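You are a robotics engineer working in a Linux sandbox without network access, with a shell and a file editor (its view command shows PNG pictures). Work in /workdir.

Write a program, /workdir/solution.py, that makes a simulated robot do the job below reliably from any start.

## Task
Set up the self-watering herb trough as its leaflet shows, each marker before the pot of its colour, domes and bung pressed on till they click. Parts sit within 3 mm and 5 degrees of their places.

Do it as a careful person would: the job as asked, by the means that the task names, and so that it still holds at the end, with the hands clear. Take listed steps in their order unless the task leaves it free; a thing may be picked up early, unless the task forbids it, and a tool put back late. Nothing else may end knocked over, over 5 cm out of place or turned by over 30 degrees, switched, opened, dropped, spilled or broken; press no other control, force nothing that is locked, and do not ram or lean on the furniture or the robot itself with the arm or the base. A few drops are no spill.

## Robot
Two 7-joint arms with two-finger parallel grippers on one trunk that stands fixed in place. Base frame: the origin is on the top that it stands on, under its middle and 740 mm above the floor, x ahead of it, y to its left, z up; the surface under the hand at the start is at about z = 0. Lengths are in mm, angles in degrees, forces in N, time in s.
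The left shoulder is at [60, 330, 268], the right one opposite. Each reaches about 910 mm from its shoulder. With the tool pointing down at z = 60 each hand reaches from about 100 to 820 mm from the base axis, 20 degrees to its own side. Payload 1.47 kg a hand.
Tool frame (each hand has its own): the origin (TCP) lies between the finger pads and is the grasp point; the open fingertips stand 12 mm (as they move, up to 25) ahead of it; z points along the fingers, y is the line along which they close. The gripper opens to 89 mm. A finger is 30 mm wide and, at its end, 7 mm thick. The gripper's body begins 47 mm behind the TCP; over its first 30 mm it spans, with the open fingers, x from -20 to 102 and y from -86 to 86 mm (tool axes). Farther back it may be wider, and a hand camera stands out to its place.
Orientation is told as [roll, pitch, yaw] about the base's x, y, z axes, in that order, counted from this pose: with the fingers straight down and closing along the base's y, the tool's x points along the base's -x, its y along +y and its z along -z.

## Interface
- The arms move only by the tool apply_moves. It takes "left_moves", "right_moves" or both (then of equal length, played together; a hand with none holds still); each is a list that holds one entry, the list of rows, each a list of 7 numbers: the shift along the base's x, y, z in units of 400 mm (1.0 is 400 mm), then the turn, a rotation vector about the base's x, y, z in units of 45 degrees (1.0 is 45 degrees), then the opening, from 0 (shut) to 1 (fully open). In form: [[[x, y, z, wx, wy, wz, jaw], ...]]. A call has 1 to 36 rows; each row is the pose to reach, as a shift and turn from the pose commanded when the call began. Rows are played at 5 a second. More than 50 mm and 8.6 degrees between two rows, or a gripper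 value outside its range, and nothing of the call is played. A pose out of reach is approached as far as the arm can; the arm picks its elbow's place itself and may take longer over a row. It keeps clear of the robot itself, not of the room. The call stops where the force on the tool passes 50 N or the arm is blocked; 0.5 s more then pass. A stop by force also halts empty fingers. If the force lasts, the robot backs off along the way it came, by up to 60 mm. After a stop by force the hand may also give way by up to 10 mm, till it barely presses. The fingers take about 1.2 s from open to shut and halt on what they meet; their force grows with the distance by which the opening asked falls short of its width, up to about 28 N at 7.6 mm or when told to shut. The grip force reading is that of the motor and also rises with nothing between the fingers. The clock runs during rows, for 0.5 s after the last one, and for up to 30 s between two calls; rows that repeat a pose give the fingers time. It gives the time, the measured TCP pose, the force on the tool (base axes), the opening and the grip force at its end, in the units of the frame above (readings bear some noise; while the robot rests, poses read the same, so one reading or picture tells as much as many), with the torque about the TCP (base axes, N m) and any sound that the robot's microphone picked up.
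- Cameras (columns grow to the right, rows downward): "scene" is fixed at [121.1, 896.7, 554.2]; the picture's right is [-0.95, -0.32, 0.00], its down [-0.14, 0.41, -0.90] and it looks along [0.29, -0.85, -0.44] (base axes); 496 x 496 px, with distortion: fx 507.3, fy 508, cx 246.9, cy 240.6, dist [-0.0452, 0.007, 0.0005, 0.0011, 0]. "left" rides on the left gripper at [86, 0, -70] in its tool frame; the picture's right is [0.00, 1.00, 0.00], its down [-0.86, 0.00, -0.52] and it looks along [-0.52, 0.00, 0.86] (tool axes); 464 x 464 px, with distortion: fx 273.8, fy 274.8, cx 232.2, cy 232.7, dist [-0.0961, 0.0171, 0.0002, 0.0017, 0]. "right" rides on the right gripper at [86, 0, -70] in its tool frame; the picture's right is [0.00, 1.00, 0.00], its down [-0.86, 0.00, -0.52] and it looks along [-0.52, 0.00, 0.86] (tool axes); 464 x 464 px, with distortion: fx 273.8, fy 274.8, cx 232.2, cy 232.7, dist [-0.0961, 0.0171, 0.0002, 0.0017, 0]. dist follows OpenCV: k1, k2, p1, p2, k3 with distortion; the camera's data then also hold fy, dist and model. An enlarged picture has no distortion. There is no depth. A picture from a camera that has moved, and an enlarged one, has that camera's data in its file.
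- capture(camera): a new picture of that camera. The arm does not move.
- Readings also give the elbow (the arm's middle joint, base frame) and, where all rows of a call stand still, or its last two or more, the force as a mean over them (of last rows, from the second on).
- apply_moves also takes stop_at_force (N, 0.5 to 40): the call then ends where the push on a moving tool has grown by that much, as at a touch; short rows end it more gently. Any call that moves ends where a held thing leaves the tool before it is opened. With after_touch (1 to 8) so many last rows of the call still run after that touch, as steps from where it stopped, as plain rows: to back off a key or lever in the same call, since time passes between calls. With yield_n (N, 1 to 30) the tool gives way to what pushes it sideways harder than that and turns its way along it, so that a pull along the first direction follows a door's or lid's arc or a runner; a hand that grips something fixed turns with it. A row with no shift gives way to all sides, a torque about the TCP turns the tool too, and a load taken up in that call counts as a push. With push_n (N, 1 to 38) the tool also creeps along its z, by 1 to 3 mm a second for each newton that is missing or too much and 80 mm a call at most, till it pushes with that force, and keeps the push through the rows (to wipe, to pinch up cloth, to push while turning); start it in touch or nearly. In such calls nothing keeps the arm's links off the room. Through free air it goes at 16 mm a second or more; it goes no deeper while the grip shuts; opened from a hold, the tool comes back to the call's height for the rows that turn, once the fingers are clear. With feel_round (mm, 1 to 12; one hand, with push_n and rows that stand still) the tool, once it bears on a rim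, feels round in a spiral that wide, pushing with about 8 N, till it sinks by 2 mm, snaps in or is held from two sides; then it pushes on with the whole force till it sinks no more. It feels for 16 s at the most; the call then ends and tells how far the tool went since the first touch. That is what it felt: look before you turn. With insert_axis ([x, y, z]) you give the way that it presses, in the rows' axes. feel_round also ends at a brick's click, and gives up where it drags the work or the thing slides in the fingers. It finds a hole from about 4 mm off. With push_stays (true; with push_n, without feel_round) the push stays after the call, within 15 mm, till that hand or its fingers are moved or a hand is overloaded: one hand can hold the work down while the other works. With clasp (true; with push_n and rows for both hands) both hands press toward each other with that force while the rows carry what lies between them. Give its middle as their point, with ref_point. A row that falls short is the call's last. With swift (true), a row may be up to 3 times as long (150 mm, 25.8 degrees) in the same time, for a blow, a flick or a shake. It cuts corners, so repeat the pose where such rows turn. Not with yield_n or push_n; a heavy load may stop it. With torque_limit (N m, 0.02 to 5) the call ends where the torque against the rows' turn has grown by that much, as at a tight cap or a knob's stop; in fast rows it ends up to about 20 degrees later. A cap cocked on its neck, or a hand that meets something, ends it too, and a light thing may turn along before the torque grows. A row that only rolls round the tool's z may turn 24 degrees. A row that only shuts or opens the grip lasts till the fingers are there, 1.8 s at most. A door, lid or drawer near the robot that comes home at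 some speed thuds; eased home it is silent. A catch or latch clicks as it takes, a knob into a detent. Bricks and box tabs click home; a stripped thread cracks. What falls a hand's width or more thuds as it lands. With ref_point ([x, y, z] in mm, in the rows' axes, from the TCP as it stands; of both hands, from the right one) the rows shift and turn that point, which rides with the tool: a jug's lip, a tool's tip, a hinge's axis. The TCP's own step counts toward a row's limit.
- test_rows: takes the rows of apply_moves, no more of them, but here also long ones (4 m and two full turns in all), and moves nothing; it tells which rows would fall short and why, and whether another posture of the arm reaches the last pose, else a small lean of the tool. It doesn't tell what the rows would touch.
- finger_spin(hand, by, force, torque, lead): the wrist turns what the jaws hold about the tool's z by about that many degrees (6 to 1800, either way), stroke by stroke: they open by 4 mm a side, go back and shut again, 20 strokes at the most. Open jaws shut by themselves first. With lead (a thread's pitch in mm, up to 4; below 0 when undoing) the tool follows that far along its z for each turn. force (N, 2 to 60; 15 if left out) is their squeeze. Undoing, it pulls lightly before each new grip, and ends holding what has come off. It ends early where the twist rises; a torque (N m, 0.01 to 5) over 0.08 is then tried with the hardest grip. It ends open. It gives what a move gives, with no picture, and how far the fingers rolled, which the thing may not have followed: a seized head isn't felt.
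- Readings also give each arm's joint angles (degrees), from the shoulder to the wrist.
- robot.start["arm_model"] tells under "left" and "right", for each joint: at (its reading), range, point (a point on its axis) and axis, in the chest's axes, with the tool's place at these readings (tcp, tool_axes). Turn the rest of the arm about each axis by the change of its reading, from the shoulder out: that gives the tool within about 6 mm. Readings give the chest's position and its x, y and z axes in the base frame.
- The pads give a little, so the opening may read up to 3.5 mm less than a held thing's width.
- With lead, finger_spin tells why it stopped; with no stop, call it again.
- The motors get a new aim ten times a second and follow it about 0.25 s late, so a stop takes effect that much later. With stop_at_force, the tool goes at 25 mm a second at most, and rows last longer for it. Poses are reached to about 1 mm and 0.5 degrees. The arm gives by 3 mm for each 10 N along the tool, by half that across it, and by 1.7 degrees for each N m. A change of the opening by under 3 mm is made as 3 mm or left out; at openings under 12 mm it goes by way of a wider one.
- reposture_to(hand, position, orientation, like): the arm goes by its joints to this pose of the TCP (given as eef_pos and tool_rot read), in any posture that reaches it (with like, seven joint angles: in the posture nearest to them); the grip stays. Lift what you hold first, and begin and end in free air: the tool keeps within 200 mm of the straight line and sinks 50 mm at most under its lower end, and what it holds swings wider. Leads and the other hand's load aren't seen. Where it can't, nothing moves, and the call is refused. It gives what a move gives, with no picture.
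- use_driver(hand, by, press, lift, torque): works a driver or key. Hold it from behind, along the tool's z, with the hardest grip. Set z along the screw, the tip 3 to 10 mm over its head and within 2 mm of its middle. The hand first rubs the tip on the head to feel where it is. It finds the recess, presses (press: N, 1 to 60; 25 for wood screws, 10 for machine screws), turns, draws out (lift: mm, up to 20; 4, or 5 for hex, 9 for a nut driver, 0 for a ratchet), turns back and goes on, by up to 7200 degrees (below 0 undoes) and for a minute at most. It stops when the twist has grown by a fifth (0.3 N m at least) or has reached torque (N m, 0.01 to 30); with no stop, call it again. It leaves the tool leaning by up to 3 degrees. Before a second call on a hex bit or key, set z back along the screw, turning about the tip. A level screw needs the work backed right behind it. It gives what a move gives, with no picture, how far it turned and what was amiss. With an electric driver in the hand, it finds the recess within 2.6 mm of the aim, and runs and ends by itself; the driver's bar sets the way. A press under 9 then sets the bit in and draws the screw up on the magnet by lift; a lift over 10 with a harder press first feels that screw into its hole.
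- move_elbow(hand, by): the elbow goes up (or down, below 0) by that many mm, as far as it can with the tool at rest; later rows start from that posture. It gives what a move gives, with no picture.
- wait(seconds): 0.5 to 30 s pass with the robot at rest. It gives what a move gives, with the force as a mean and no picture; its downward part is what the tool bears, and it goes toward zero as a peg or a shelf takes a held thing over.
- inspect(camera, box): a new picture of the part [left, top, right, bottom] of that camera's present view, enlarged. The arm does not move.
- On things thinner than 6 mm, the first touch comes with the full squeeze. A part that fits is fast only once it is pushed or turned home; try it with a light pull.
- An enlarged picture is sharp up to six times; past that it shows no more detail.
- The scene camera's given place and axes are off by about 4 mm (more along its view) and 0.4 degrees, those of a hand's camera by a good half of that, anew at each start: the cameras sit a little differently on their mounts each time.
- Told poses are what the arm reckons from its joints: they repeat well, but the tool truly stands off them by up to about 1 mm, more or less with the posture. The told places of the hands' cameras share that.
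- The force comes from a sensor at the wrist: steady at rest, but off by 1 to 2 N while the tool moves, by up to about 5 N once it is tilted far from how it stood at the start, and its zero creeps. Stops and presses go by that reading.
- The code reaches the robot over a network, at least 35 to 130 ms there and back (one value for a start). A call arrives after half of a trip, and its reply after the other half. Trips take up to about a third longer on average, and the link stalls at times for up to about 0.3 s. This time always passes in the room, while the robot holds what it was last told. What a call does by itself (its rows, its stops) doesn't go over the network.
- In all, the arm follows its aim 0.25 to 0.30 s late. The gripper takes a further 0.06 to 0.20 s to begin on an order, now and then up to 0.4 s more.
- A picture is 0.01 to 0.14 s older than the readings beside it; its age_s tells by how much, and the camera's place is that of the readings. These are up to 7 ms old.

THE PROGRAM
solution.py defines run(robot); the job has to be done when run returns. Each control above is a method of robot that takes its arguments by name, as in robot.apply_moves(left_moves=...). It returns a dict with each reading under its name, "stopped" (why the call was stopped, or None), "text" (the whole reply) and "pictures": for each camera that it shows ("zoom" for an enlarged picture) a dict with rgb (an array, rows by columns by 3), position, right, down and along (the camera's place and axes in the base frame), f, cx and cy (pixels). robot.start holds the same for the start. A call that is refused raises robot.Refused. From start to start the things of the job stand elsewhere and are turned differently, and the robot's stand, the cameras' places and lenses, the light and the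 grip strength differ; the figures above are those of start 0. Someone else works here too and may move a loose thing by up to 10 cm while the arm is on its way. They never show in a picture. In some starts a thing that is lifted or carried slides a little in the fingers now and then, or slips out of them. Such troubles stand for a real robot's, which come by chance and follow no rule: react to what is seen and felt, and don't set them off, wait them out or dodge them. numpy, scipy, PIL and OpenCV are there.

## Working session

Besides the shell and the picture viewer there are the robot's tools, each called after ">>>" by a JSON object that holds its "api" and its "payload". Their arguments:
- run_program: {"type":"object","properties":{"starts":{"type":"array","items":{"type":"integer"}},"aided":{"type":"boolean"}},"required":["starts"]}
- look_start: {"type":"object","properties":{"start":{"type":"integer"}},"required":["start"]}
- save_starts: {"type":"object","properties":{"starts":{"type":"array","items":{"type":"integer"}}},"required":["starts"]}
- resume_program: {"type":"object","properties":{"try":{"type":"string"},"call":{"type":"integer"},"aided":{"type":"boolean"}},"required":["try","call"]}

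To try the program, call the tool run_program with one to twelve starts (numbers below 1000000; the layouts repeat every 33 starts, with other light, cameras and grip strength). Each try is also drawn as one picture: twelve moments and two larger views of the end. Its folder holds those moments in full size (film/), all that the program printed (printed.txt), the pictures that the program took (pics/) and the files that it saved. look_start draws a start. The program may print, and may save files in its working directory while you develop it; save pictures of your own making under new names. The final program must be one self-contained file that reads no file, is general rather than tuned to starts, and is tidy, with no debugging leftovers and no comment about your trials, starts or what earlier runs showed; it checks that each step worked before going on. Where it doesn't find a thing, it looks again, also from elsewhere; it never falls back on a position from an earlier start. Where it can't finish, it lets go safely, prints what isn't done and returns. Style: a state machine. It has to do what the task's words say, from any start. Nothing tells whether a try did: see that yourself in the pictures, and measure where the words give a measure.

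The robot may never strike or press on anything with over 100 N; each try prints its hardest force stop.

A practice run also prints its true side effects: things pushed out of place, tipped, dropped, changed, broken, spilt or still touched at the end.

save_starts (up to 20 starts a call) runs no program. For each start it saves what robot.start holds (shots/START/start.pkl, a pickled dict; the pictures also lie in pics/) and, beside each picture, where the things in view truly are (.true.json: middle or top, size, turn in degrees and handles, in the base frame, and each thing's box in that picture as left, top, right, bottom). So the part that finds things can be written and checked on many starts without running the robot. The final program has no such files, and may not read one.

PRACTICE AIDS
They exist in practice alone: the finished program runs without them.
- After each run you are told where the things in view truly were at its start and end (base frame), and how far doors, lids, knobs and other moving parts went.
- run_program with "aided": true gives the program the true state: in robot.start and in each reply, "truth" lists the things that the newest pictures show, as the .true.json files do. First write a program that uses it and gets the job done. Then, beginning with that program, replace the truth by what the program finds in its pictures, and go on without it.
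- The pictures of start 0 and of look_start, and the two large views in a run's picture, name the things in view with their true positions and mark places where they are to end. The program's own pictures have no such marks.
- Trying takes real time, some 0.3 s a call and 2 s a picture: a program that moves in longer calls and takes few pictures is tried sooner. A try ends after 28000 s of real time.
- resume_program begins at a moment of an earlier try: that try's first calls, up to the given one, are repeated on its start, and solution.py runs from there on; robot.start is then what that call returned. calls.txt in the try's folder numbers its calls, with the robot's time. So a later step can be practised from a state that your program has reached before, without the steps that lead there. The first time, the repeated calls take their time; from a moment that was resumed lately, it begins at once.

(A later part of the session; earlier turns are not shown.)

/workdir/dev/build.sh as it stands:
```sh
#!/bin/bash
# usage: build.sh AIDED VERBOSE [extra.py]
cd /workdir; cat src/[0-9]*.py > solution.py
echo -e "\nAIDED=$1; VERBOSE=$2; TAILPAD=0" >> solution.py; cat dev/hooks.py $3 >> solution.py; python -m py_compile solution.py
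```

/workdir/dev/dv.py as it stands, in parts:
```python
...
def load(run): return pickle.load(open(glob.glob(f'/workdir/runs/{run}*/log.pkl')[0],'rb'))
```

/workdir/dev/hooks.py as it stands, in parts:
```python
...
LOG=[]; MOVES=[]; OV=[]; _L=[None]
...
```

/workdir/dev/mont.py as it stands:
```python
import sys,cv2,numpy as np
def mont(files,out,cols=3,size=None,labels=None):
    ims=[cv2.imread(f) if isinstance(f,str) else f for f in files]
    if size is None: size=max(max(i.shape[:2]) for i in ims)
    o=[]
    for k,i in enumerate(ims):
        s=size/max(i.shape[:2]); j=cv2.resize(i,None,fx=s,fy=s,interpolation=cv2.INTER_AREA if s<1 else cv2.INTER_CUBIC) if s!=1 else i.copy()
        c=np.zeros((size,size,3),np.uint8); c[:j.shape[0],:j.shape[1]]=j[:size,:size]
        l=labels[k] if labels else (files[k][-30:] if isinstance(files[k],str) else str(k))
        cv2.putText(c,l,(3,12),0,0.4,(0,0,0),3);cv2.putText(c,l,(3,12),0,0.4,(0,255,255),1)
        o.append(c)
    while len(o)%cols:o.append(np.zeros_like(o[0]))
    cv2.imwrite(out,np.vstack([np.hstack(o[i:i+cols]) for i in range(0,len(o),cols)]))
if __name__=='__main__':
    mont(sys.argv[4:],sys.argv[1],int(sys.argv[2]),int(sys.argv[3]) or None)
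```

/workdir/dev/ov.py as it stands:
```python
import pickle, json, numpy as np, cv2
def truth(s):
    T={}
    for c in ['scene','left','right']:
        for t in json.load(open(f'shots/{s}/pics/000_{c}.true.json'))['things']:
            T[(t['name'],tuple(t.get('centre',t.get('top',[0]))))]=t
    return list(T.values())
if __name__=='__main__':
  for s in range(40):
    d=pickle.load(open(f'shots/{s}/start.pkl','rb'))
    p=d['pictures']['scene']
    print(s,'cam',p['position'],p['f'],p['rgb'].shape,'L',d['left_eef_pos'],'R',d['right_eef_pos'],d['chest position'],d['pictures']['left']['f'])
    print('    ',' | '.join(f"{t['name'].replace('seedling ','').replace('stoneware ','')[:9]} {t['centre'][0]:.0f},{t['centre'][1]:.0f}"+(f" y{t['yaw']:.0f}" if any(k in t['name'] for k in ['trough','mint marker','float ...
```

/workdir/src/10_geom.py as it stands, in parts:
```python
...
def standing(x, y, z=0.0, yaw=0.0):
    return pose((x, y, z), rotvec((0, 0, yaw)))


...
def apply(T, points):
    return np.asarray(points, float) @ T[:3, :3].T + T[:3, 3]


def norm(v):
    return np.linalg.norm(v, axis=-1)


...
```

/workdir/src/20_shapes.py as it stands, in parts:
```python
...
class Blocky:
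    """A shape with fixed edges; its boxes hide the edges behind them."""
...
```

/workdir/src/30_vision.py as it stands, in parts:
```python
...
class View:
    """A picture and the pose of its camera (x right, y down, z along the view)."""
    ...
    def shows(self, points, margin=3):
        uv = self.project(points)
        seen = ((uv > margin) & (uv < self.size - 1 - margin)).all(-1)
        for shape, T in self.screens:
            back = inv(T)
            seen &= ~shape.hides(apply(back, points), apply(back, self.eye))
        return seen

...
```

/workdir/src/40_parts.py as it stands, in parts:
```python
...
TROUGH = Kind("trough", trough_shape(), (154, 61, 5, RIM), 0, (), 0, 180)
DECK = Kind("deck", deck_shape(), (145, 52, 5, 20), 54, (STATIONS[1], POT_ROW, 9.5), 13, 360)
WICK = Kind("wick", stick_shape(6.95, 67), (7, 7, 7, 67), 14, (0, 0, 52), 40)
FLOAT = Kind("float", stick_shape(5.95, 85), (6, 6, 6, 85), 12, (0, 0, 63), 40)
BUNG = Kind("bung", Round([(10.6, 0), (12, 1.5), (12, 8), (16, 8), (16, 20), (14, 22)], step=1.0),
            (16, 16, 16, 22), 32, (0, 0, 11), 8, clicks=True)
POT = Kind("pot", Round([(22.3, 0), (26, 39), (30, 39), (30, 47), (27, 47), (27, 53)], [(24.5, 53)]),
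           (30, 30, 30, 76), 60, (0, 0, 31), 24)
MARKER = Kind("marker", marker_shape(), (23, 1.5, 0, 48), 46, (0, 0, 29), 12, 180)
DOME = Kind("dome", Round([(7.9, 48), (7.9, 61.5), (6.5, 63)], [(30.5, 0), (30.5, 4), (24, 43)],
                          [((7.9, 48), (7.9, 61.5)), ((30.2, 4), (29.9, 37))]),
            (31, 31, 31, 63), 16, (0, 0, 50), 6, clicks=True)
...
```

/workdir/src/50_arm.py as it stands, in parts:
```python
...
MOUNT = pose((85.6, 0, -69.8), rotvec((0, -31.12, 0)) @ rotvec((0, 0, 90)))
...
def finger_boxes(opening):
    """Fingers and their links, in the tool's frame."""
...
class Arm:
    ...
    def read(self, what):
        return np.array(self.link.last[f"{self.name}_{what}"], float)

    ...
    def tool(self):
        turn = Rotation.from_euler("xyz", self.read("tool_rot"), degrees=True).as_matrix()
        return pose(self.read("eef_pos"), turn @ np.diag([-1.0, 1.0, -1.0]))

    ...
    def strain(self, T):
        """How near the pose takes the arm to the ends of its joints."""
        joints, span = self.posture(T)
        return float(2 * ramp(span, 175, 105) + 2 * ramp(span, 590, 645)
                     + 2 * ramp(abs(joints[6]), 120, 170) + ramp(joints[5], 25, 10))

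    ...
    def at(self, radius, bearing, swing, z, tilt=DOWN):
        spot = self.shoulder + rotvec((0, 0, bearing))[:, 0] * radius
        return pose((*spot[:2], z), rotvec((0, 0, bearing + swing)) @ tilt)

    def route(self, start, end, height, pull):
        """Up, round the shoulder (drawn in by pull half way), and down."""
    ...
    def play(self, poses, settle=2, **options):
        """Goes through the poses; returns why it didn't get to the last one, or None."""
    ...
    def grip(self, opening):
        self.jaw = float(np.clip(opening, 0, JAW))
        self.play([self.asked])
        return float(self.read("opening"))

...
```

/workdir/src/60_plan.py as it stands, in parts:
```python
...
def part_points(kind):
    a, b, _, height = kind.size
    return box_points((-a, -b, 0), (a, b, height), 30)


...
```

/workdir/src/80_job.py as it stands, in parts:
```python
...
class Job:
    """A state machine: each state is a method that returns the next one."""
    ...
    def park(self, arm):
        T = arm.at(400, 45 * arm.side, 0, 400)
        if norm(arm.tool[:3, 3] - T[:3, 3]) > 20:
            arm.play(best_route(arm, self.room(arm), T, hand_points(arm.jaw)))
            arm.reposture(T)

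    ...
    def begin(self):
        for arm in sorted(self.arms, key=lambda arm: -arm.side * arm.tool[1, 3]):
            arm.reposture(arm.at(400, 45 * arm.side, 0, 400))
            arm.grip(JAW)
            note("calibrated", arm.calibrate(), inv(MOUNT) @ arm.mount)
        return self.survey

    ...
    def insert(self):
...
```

View /workdir/start0/pics/000_scene.png

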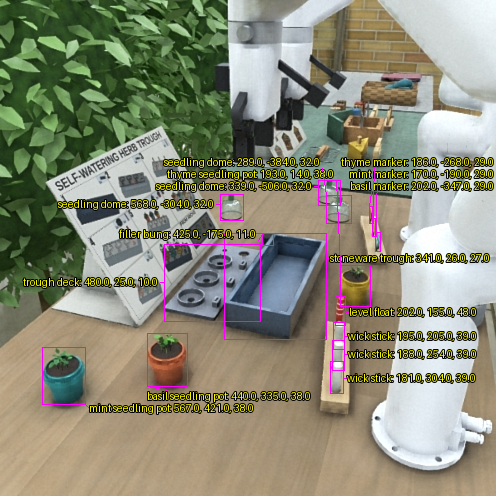

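```bash
cd /workdir && cat > /tmp/a.py <<'E'
import sys; sys.path.insert(0,'/workdir/dev')
from dv import *
L=[l for l in load('012') if l['tag']=='survey']
mont([np.ascontiguousarray(l['pic']['rgb'][:,:,::-1]) for l in L],'/tmp/m.png',3)
print(L[0]['truth'][:3])
E
python /tmp/a.py; python dev/mont.py /tmp/m2.png 4 400 shots/{1,2,4,5,6,7,8,9,11,12,13,14}/pics/000_scene.png; tail -25 runs/012_start0/printed.txt | cut -c1-200; tail -5 runs/012_start0/calls.txt | cut -c1-200
```

```text
[{'name': 'stoneware trough', 'centre': [341.0, 26.0, 27.0], 'size': [308.0, 122.0, 53.0], 'yaw': -91.0, 'tilt': 0, 'foot_top_z': [0.0, 53.0]}, {'name': 'trough deck', 'centre': [480.0, 25.0, 10.0], 'size': [290.0, 104.0, 20.0], 'yaw': -90.0, 'tilt': 0, 'foot_top_z': [0.0, 20.0]}, {'name': 'wick stick', 'centre': [181.0, 304.0, 39.0], 'size': [14.0, 14.0, 67.0], 'yaw': -82.0, 'tilt': 0, 'foot_top_z': [5.0, 72.0]}]
     l 538.9 n6 {'push_n': 30} err [ 0.7 -0.6  0. ] [ 0.   -0.14 -0.2 ] F [-5.7  2.9 28.7] M [ 0.13  0.18 -0.05] op 0.0 21.7
   pressed [ 3.88 -0.18 -0.75] [ 0.3  0.6 -0.1]
     l 541.0 n6 {'push_n': 38} err [ 1.72 -2.15  0.5 ] [-0.14 -0.39 -0.05] F [-6.2  4.1 37.5] M [ 0.17  0.24 -0.02] op 0.0 22.5
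   pressed [ 5.93  0.17 -1.25] [ 0.4  0.9 -0.2]
     l 542.4 n2  err [ -4.53   4.48 -21.05] [0.35 0.64 0.2 ] F [-0.2 -0.2  0.3] M [ 0.03 -0.02 -0.01] op 0.0 19.6
== dome t=542.4 right cost 0.62 lean -0 polar [509.   3.   6.] [422.  46.  -2.] q [-43. -13.  -2. 103.  -0.  91.   0.]
   sight dome #70 at [ 567.79 -302.57   -1.17] d [-0.21  1.43 -1.17] [-0.    0.21 -0.  ] sc 0.62 sh 0.84
     r 557.7 n1 {'stop_at_force': 8} err [ 0.02 -0.13 -0.13] [-0.02  0.1   0.2 ] F [-0.4  0.2  0.3] M [-0.03 -0.07  0.  ] op 32.0 0.0
   held dome #71 at [ 567.77 -302.89   69.62] d [0.06 0.1  0.09] [ 0.05  0.2  -0.  ] sc 0.68 sh 0.83
   held dome #72 at [352.53 -27.14 155.42] d [0.03 0.04 0.1 ] [ 0.04  0.02 -0.  ] sc 0.61 sh 0.84
   sight deck #73 at [339.22  27.89  38.86] d [-0.46  0.2  -0.28] [ 0.06  0.19 -0.01] sc 0.68 sh 0.93
     r 570.0 n7 {'stop_at_force': 11} err [1.22 1.24 6.88] [-0.08  0.03 -0.11] F [ 0.3 -0.1  1.4] M [0.01 0.04 0.  ] op 16.0 19.8 stopped in row 8 (right hand): the force on the tool changed by as muc
   in [-1.58  0.42  2.88] [ 0.02 -0.08 -0.11]
   sight dome #74 at [352.61 -26.61  95.34] d [-0.04 -0.14  1.7 ] [-0.2  -0.07  0.  ] sc 0.56 sh 0.78
     r 578.0 n9 {'stop_at_force': 4} err [0.37 0.4  6.44] [ 0.07  0.07 -0.2 ] F [0.  0.1 1.1] M [-0.04  0.03  0.  ] op 0.0 22.6 stopped in row 9 (right hand): the force on the tool changed by as much 
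     r 580.2 n6 {'push_n': 12} err [ 0.7  0.1 -0.4] [ 0.07 -0.21 -0.  ] F [-1.9 -1.3 11.7] M [-0.04  0.1   0.  ] op 0.0 21.9
   pressed [ 1.11  0.4  -1.04] [-0.   0.2  0.2]
     r 582.4 n6 {'push_n': 22} err [ 1.62  1.38 -0.8 ] [ 0.12 -0.37 -0.1 ] F [-3.8 -3.  22.7] M [-0.14  0.15  0.01] op 0.0 22.0 heard: snap
   pressed [ 2.8   0.26 -0.54] [-0.1  0.4  0.3]
     r 584.6 n6 {'push_n': 30} err [1.3 1.1 0.4] [ 0.14 -0.14  0.1 ] F [-5.  -3.5 30.5] M [-0.24  0.22  0.01] op 0.0 21.6
   pressed [ 4.5   0.4  -0.94] [-0.1  0.6  0.2]
     r 586.8 n6 {'push_n': 38} err [1.78 1.62 0.3 ] [ 0.18 -0.32  0.07] F [-6.5 -4.4 37.7] M [-0.25  0.19  0.01] op 0.0 21.5
   pressed [ 5.63  0.4  -0.94] [-0.2  0.8  0.2]
     r 588.2 n2  err [ -4.43  -3.4  -20.56] [-0.36  0.63  0.5 ] F [-0.1  0.7  0.4] M [-0.1  -0.03  0.  ] op 0.0 23.1
real 696 done []
314 588.2 s apply_moves
315 590.6 s apply_moves
316 593.2 s apply_moves
317 599.4 s apply_moves
318 600.3 s reposture_to
```

View /tmp/m.png

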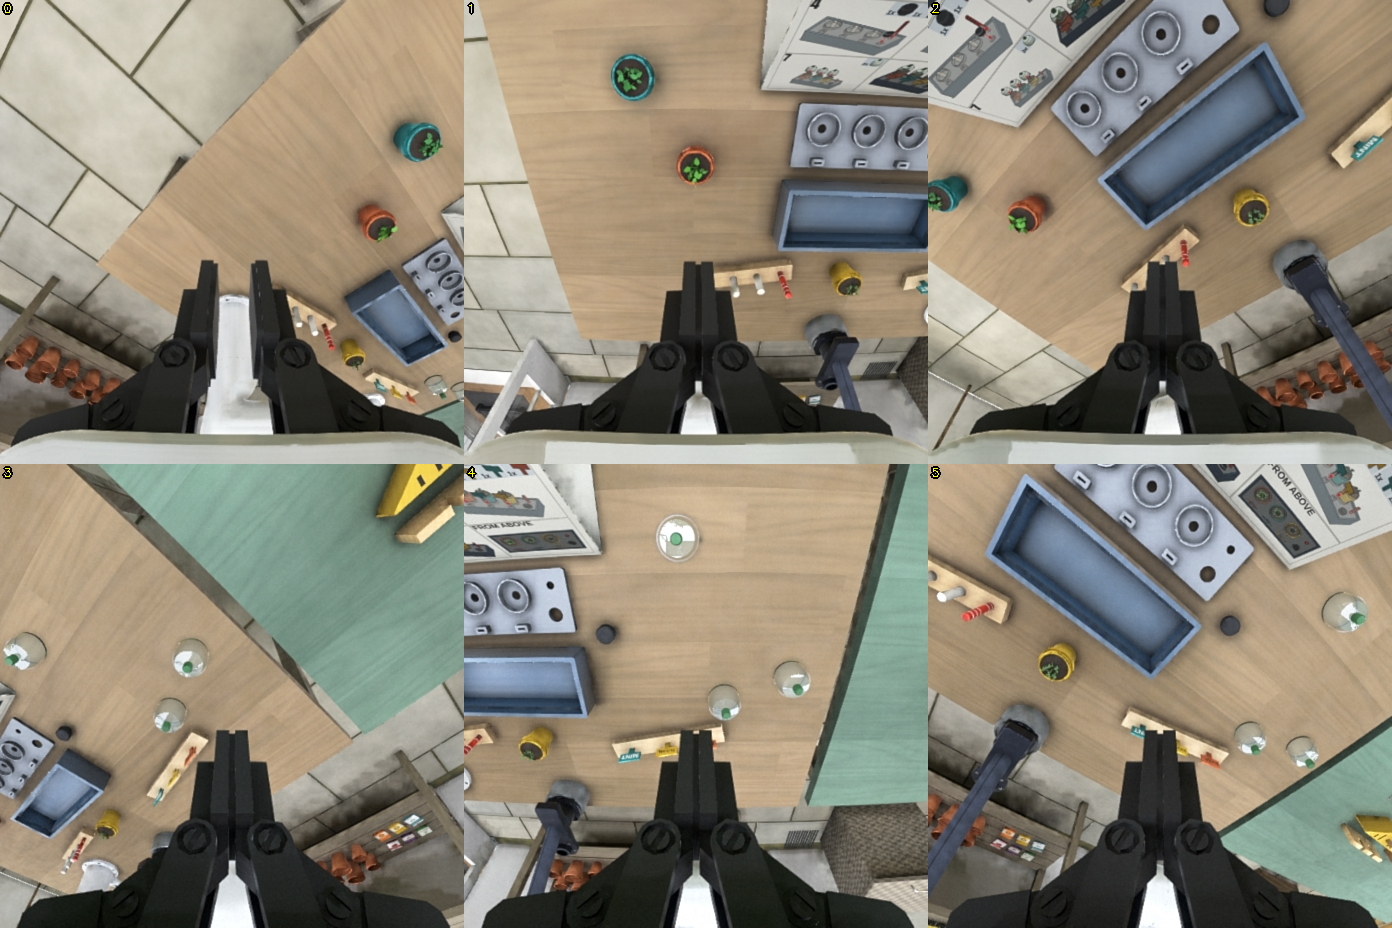

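View /tmp/m2.png

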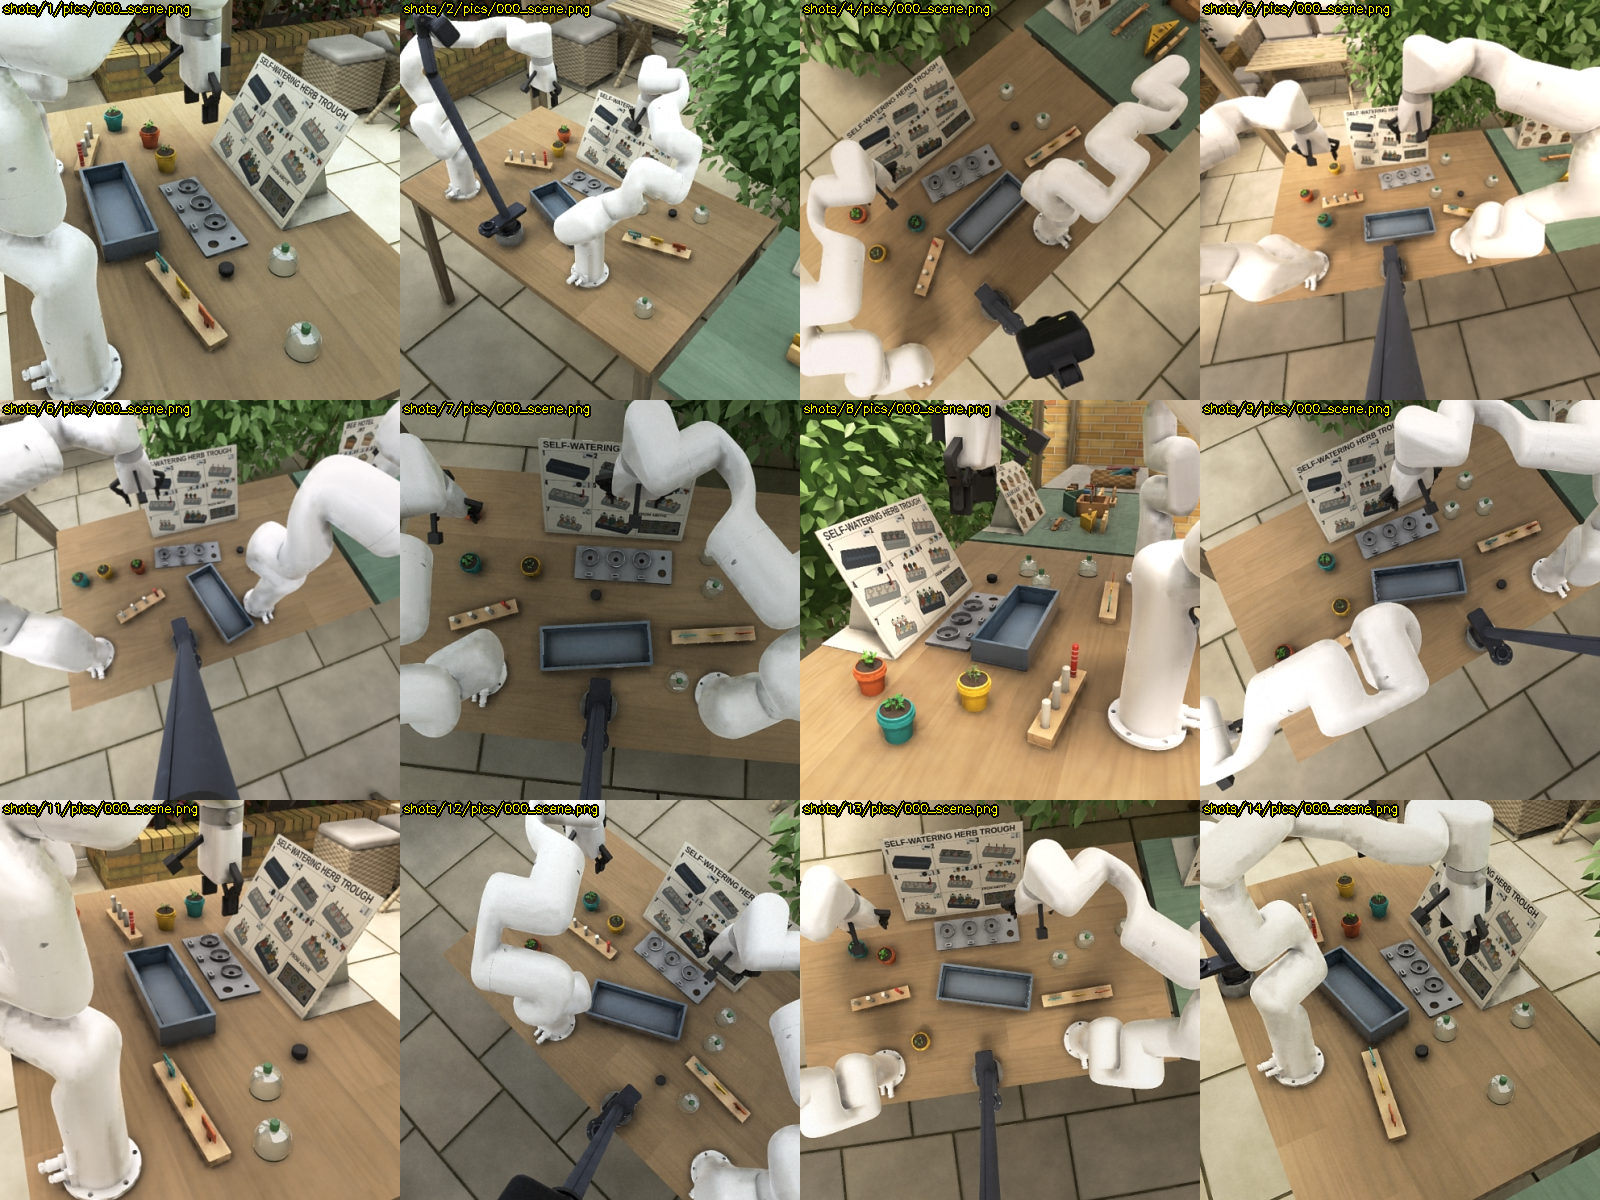

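```bash
cd /workdir && cat > /tmp/a.py <<'E'
import sys; sys.path.insert(0,'/workdir/dev')
from dv import *
from ov import truth
NAMES={'stoneware trough':TROUGH,'trough deck':DECK,'wick stick':WICK,'level float':FLOAT,'filler bung':BUNG,'seedling dome':DOME}
print([round(t['yaw']) for s in range(33) for t in truth(s) if t['name']=='stoneware trough'])
print([round(t['yaw']) for s in range(33) for t in truth(s) if t['name']=='trough deck'])
print([(t['centre'][:2],t['yaw']) for s in range(33) for t in truth(s) if 'leaflet' in t['name']])
fb=Blocky([np.zeros((0,6))],finger_boxes(0)+[((-20,-86,-100),(58,86,-47))])
for poses in ([(430,45,400),(430,0,400),(430,-40,400)],[(430,55,400),(450,20,400),(450,-15,400),(450,-45,400)],[(450,50,420),(480,5,420),(450,-40,420)]):
  hist={}
  for s in range(33):
    class R: start=pickle.load(open(f'shots/{s}/start.pkl','rb'))
    J=Job(R); V=[]
    for a in J.arms:
        for r,b,z in poses:
            T=a.at(r,b*a.side,0,z); V.append(View(R.start['pictures'][a.name],T@MOUNT,[(fb,T)]))
    for t in truth(s):
        n=t['name']; kind=NAMES.get(n) or (POT if n.endswith('seedling pot') else MARKER if n.endswith('marker') else None)
        if kind is None: continue
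        T=standing(*t['centre'][:2],t['foot_top_z'][0],t['yaw'])
        c=sum(v.shows(apply(T,part_points(kind))).mean()>.85 and (v.eye-T[:3,3])[2]/norm(v.eye-T[:3,3])>.7 for v in V)
        hist.setdefault(c,[]).append((s,kind.name,t['centre'][:2]))
  print({k:len(v) for k,v in sorted(hist.items())},hist.get(0),hist.get(1,[])[:8], [round(J.arms[0].strain(J.arms[0].at(r,b,0,z)),2) for r,b,z in poses])
E
python /tmp/a.py
```

```text
[-91, -91, -106, -91, 92, 89, 13, -82, 89, -113, -85, -91, -63, -105, -78, -85, 109, -94, -89, -93, -87, -89, -90, -96, -91, -97, -90, -87, -94, -76, 113, -73, -92]
[-90, -87, -88, -90, -104, -85, -101, -88, -90, -97, -90, -93, -90, -91, -88, -90, -89, -90, 87, 86, 56, -90, -92, -92, -100, 88, -90, -90, -91, -98, -90, -90, -90]
[([646.0, 75.0], -90.0), ([651.0, 88.0], -91.0), ([587.0, 223.0], -91.0), ([599.0, -62.0], -91.0), ([649.0, -141.0], -89.0), ([653.0, -151.0], -90.0)]
{np.int64(0): 17, np.int64(1): 48, np.int64(2): 195, np.int64(3): 236, np.int64(4): 22} [(0, 'wick', [188.0, 254.0]), (0, 'marker', [186.0, -268.0]), (1, 'float', [172.0, 287.0]), (5, 'marker', [188.0, -394.0]), (7, 'dome', [88.0, -212.0]), (8, 'float', [195.0, 264.0]), (16, 'marker', [124.0, -475.0]), (17, 'dome', [91.0, -218.0]), (19, 'dome', [167.0, -397.0]), (20, 'dome', [160.0, -231.0]), (22, 'pot', [152.0, -234.0]), (24, 'marker', [111.0, -462.0]), (25, 'pot', [183.0, 411.0]), (27, 'dome', [67.0, -456.0]), (29, 'pot', [183.0, 256.0]), (31, 'dome', [53.0, -207.0]), (32, 'dome', [170.0, -421.0])] [(0, 'deck', [480.0, 25.0]), (0, 'wick', [181.0, 304.0]), (1, 'wick', [205.0, 381.0]), (2, 'pot', [166.0, 433.0]), (2, 'dome', [54.0, -560.0]), (4, 'dome', [143.0, -559.0]), (6, 'trough', [109.0, -169.0]), (6, 'dome', [199.0, -715.0])] [0.0, 0.0, 0.0]
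{np.int64(0): 11, np.int64(1): 25, np.int64(2): 114, np.int64(3): 188, np.int64(4): 171, np.int64(5): 9} [(0, 'wick', [181.0, 304.0]), (1, 'float', [172.0, 287.0]), (7, 'dome', [88.0, -212.0]), (17, 'dome', [91.0, -218.0]), (19, 'dome', [167.0, -397.0]), (22, 'pot', [152.0, -234.0]), (22, 'dome', [185.0, -383.0]), (25, 'bung', [197.0, -300.0]), (27, 'pot', [49.0, -190.0]), (27, 'dome', [67.0, -456.0]), (31, 'dome', [53.0, -207.0])] [(0, 'marker', [186.0, -268.0]), (2, 'pot', [166.0, 433.0]), (2, 'dome', [54.0, -560.0]), (5, 'marker', [188.0, -394.0]), (6, 'trough', [109.0, -169.0]), (7, 'wick', [196.0, 426.0]), (8, 'float', [195.0, 264.0]), (9, 'wick', [207.0, 426.0])] [0.0, 0.0, 0.0, 0.0]
{np.int64(0): 23, np.int64(1): 40, np.int64(2): 240, np.int64(3): 202, np.int64(4): 13} [(0, 'wick', [188.0, 254.0]), (0, 'marker', [186.0, -268.0]), (1, 'float', [172.0, 287.0]), (2, 'pot', [166.0, 433.0]), (5, 'marker', [188.0, -394.0]), (7, 'wick', [196.0, 426.0]), (7, 'dome', [88.0, -212.0]), (8, 'wick', [215.0, 413.0]), (8, 'float', [195.0, 264.0]), (10, 'wick', [134.0, 240.0]), (13, 'marker', [207.0, -256.0]), (16, 'marker', [124.0, -475.0]), (17, 'dome', [91.0, -218.0]), (19, 'dome', [167.0, -397.0]), (20, 'dome', [160.0, -231.0]), (22, 'pot', [152.0, -234.0]), (24, 'marker', [111.0, -462.0]), (25, 'pot', [183.0, 411.0]), (27, 'pot', [133.0, 224.0]), (27, 'dome', [67.0, -456.0]), (29, 'pot', [183.0, 256.0]), (31, 'dome', [53.0, -207.0]), (32, 'dome', [170.0, -421.0])] [(0, 'wick', [181.0, 304.0]), (1, 'wick', [205.0, 381.0]), (1, 'wick', [188.0, 334.0]), (2, 'dome', [54.0, -560.0]), (4, 'trough', [246.0, -204.0]), (4, 'dome', [143.0, -559.0]), (6, 'trough', [109.0, -169.0]), (6, 'marker', [208.0, -475.0])] [0.0, 0.0, 0.0]
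```

```bash
cd /workdir && python - <<'E'
s=open('/tmp/a.py').read()
s=s.replace("for poses in ([(430,45,400),(430,0,400),(430,-40,400)],[(430,55,400),(450,20,400),(450,-15,400),(450,-45,400)],[(450,50,420),(480,5,420),(450,-40,420)]):",
"for poses in ([(400,45,400),(460,10,400),(460,-35,400),(290,-45,400),(290,25,400)],[(400,45,400),(470,5,400),(470,-38,400),(300,-55,380),(300,0,380),(300,60,380)],[(400,45,400),(470,5,400),(450,-38,400),(280,-30,360),(280,40,360)]):")
s='\n'.join(l for l in s.split('\n') if not l.startswith('print(['))
open('/tmp/a.py','w').write(s)
E
python /tmp/a.py
```

```text
{np.int64(1): 6, np.int64(2): 61, np.int64(3): 103, np.int64(4): 135, np.int64(5): 201, np.int64(6): 12} None [(3, 'dome', [42.0, -161.0]), (6, 'trough', [109.0, -169.0]), (14, 'dome', [628.0, -458.0]), (16, 'dome', [489.0, -671.0]), (24, 'dome', [510.0, -683.0]), (27, 'dome', [67.0, -456.0])] [0.0, 0.0, 0.0, 0.0, 0.0]
{np.int64(1): 3, np.int64(2): 39, np.int64(3): 63, np.int64(4): 138, np.int64(5): 162, np.int64(6): 92, np.int64(7): 21} None [(14, 'dome', [628.0, -458.0]), (16, 'dome', [489.0, -671.0]), (24, 'dome', [510.0, -683.0])] [0.0, 0.0, 0.0, 0.0, 0.0, 0.0]
{np.int64(1): 6, np.int64(2): 79, np.int64(3): 111, np.int64(4): 174, np.int64(5): 131, np.int64(6): 17} None [(6, 'trough', [109.0, -169.0]), (13, 'deck', [484.0, -30.0]), (14, 'dome', [628.0, -458.0]), (16, 'dome', [489.0, -671.0]), (24, 'dome', [510.0, -683.0]), (31, 'dome', [53.0, -207.0])] [0.0, 0.0, 0.0, 0.0, 0.0]
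```

```bash
cd /workdir && cat > dev/survey_only.py <<'E'

def run(robot):
    job=Job(robot); t0=time.time(); job.begin(); truth={}
    for arm in job.arms:
        arm.grip(0)
        for r,b in ((400,45),(460,10),(460,-35),(290,-45),(290,25)):
            if (r,b)!=(400,45): arm.play(arm.route(arm.asked,arm.at(r,b*arm.side,0,400),400,0))
            rep=robot.capture(camera=arm.name)
            LOG.append(dict(tag='survey',hand=arm.name,pic=rep['pictures'][arm.name],camera=arm.tool@arm.mount,tool=arm.tool,truth=rep.get('truth')))
        job.park(arm)
    pickle.dump(LOG,open('log.pkl','wb')); print('real',round(time.time()-t0),job.link.last['clock'])
E
dev/build.sh 1 0 dev/survey_only.py
```

```text
(no output)
```

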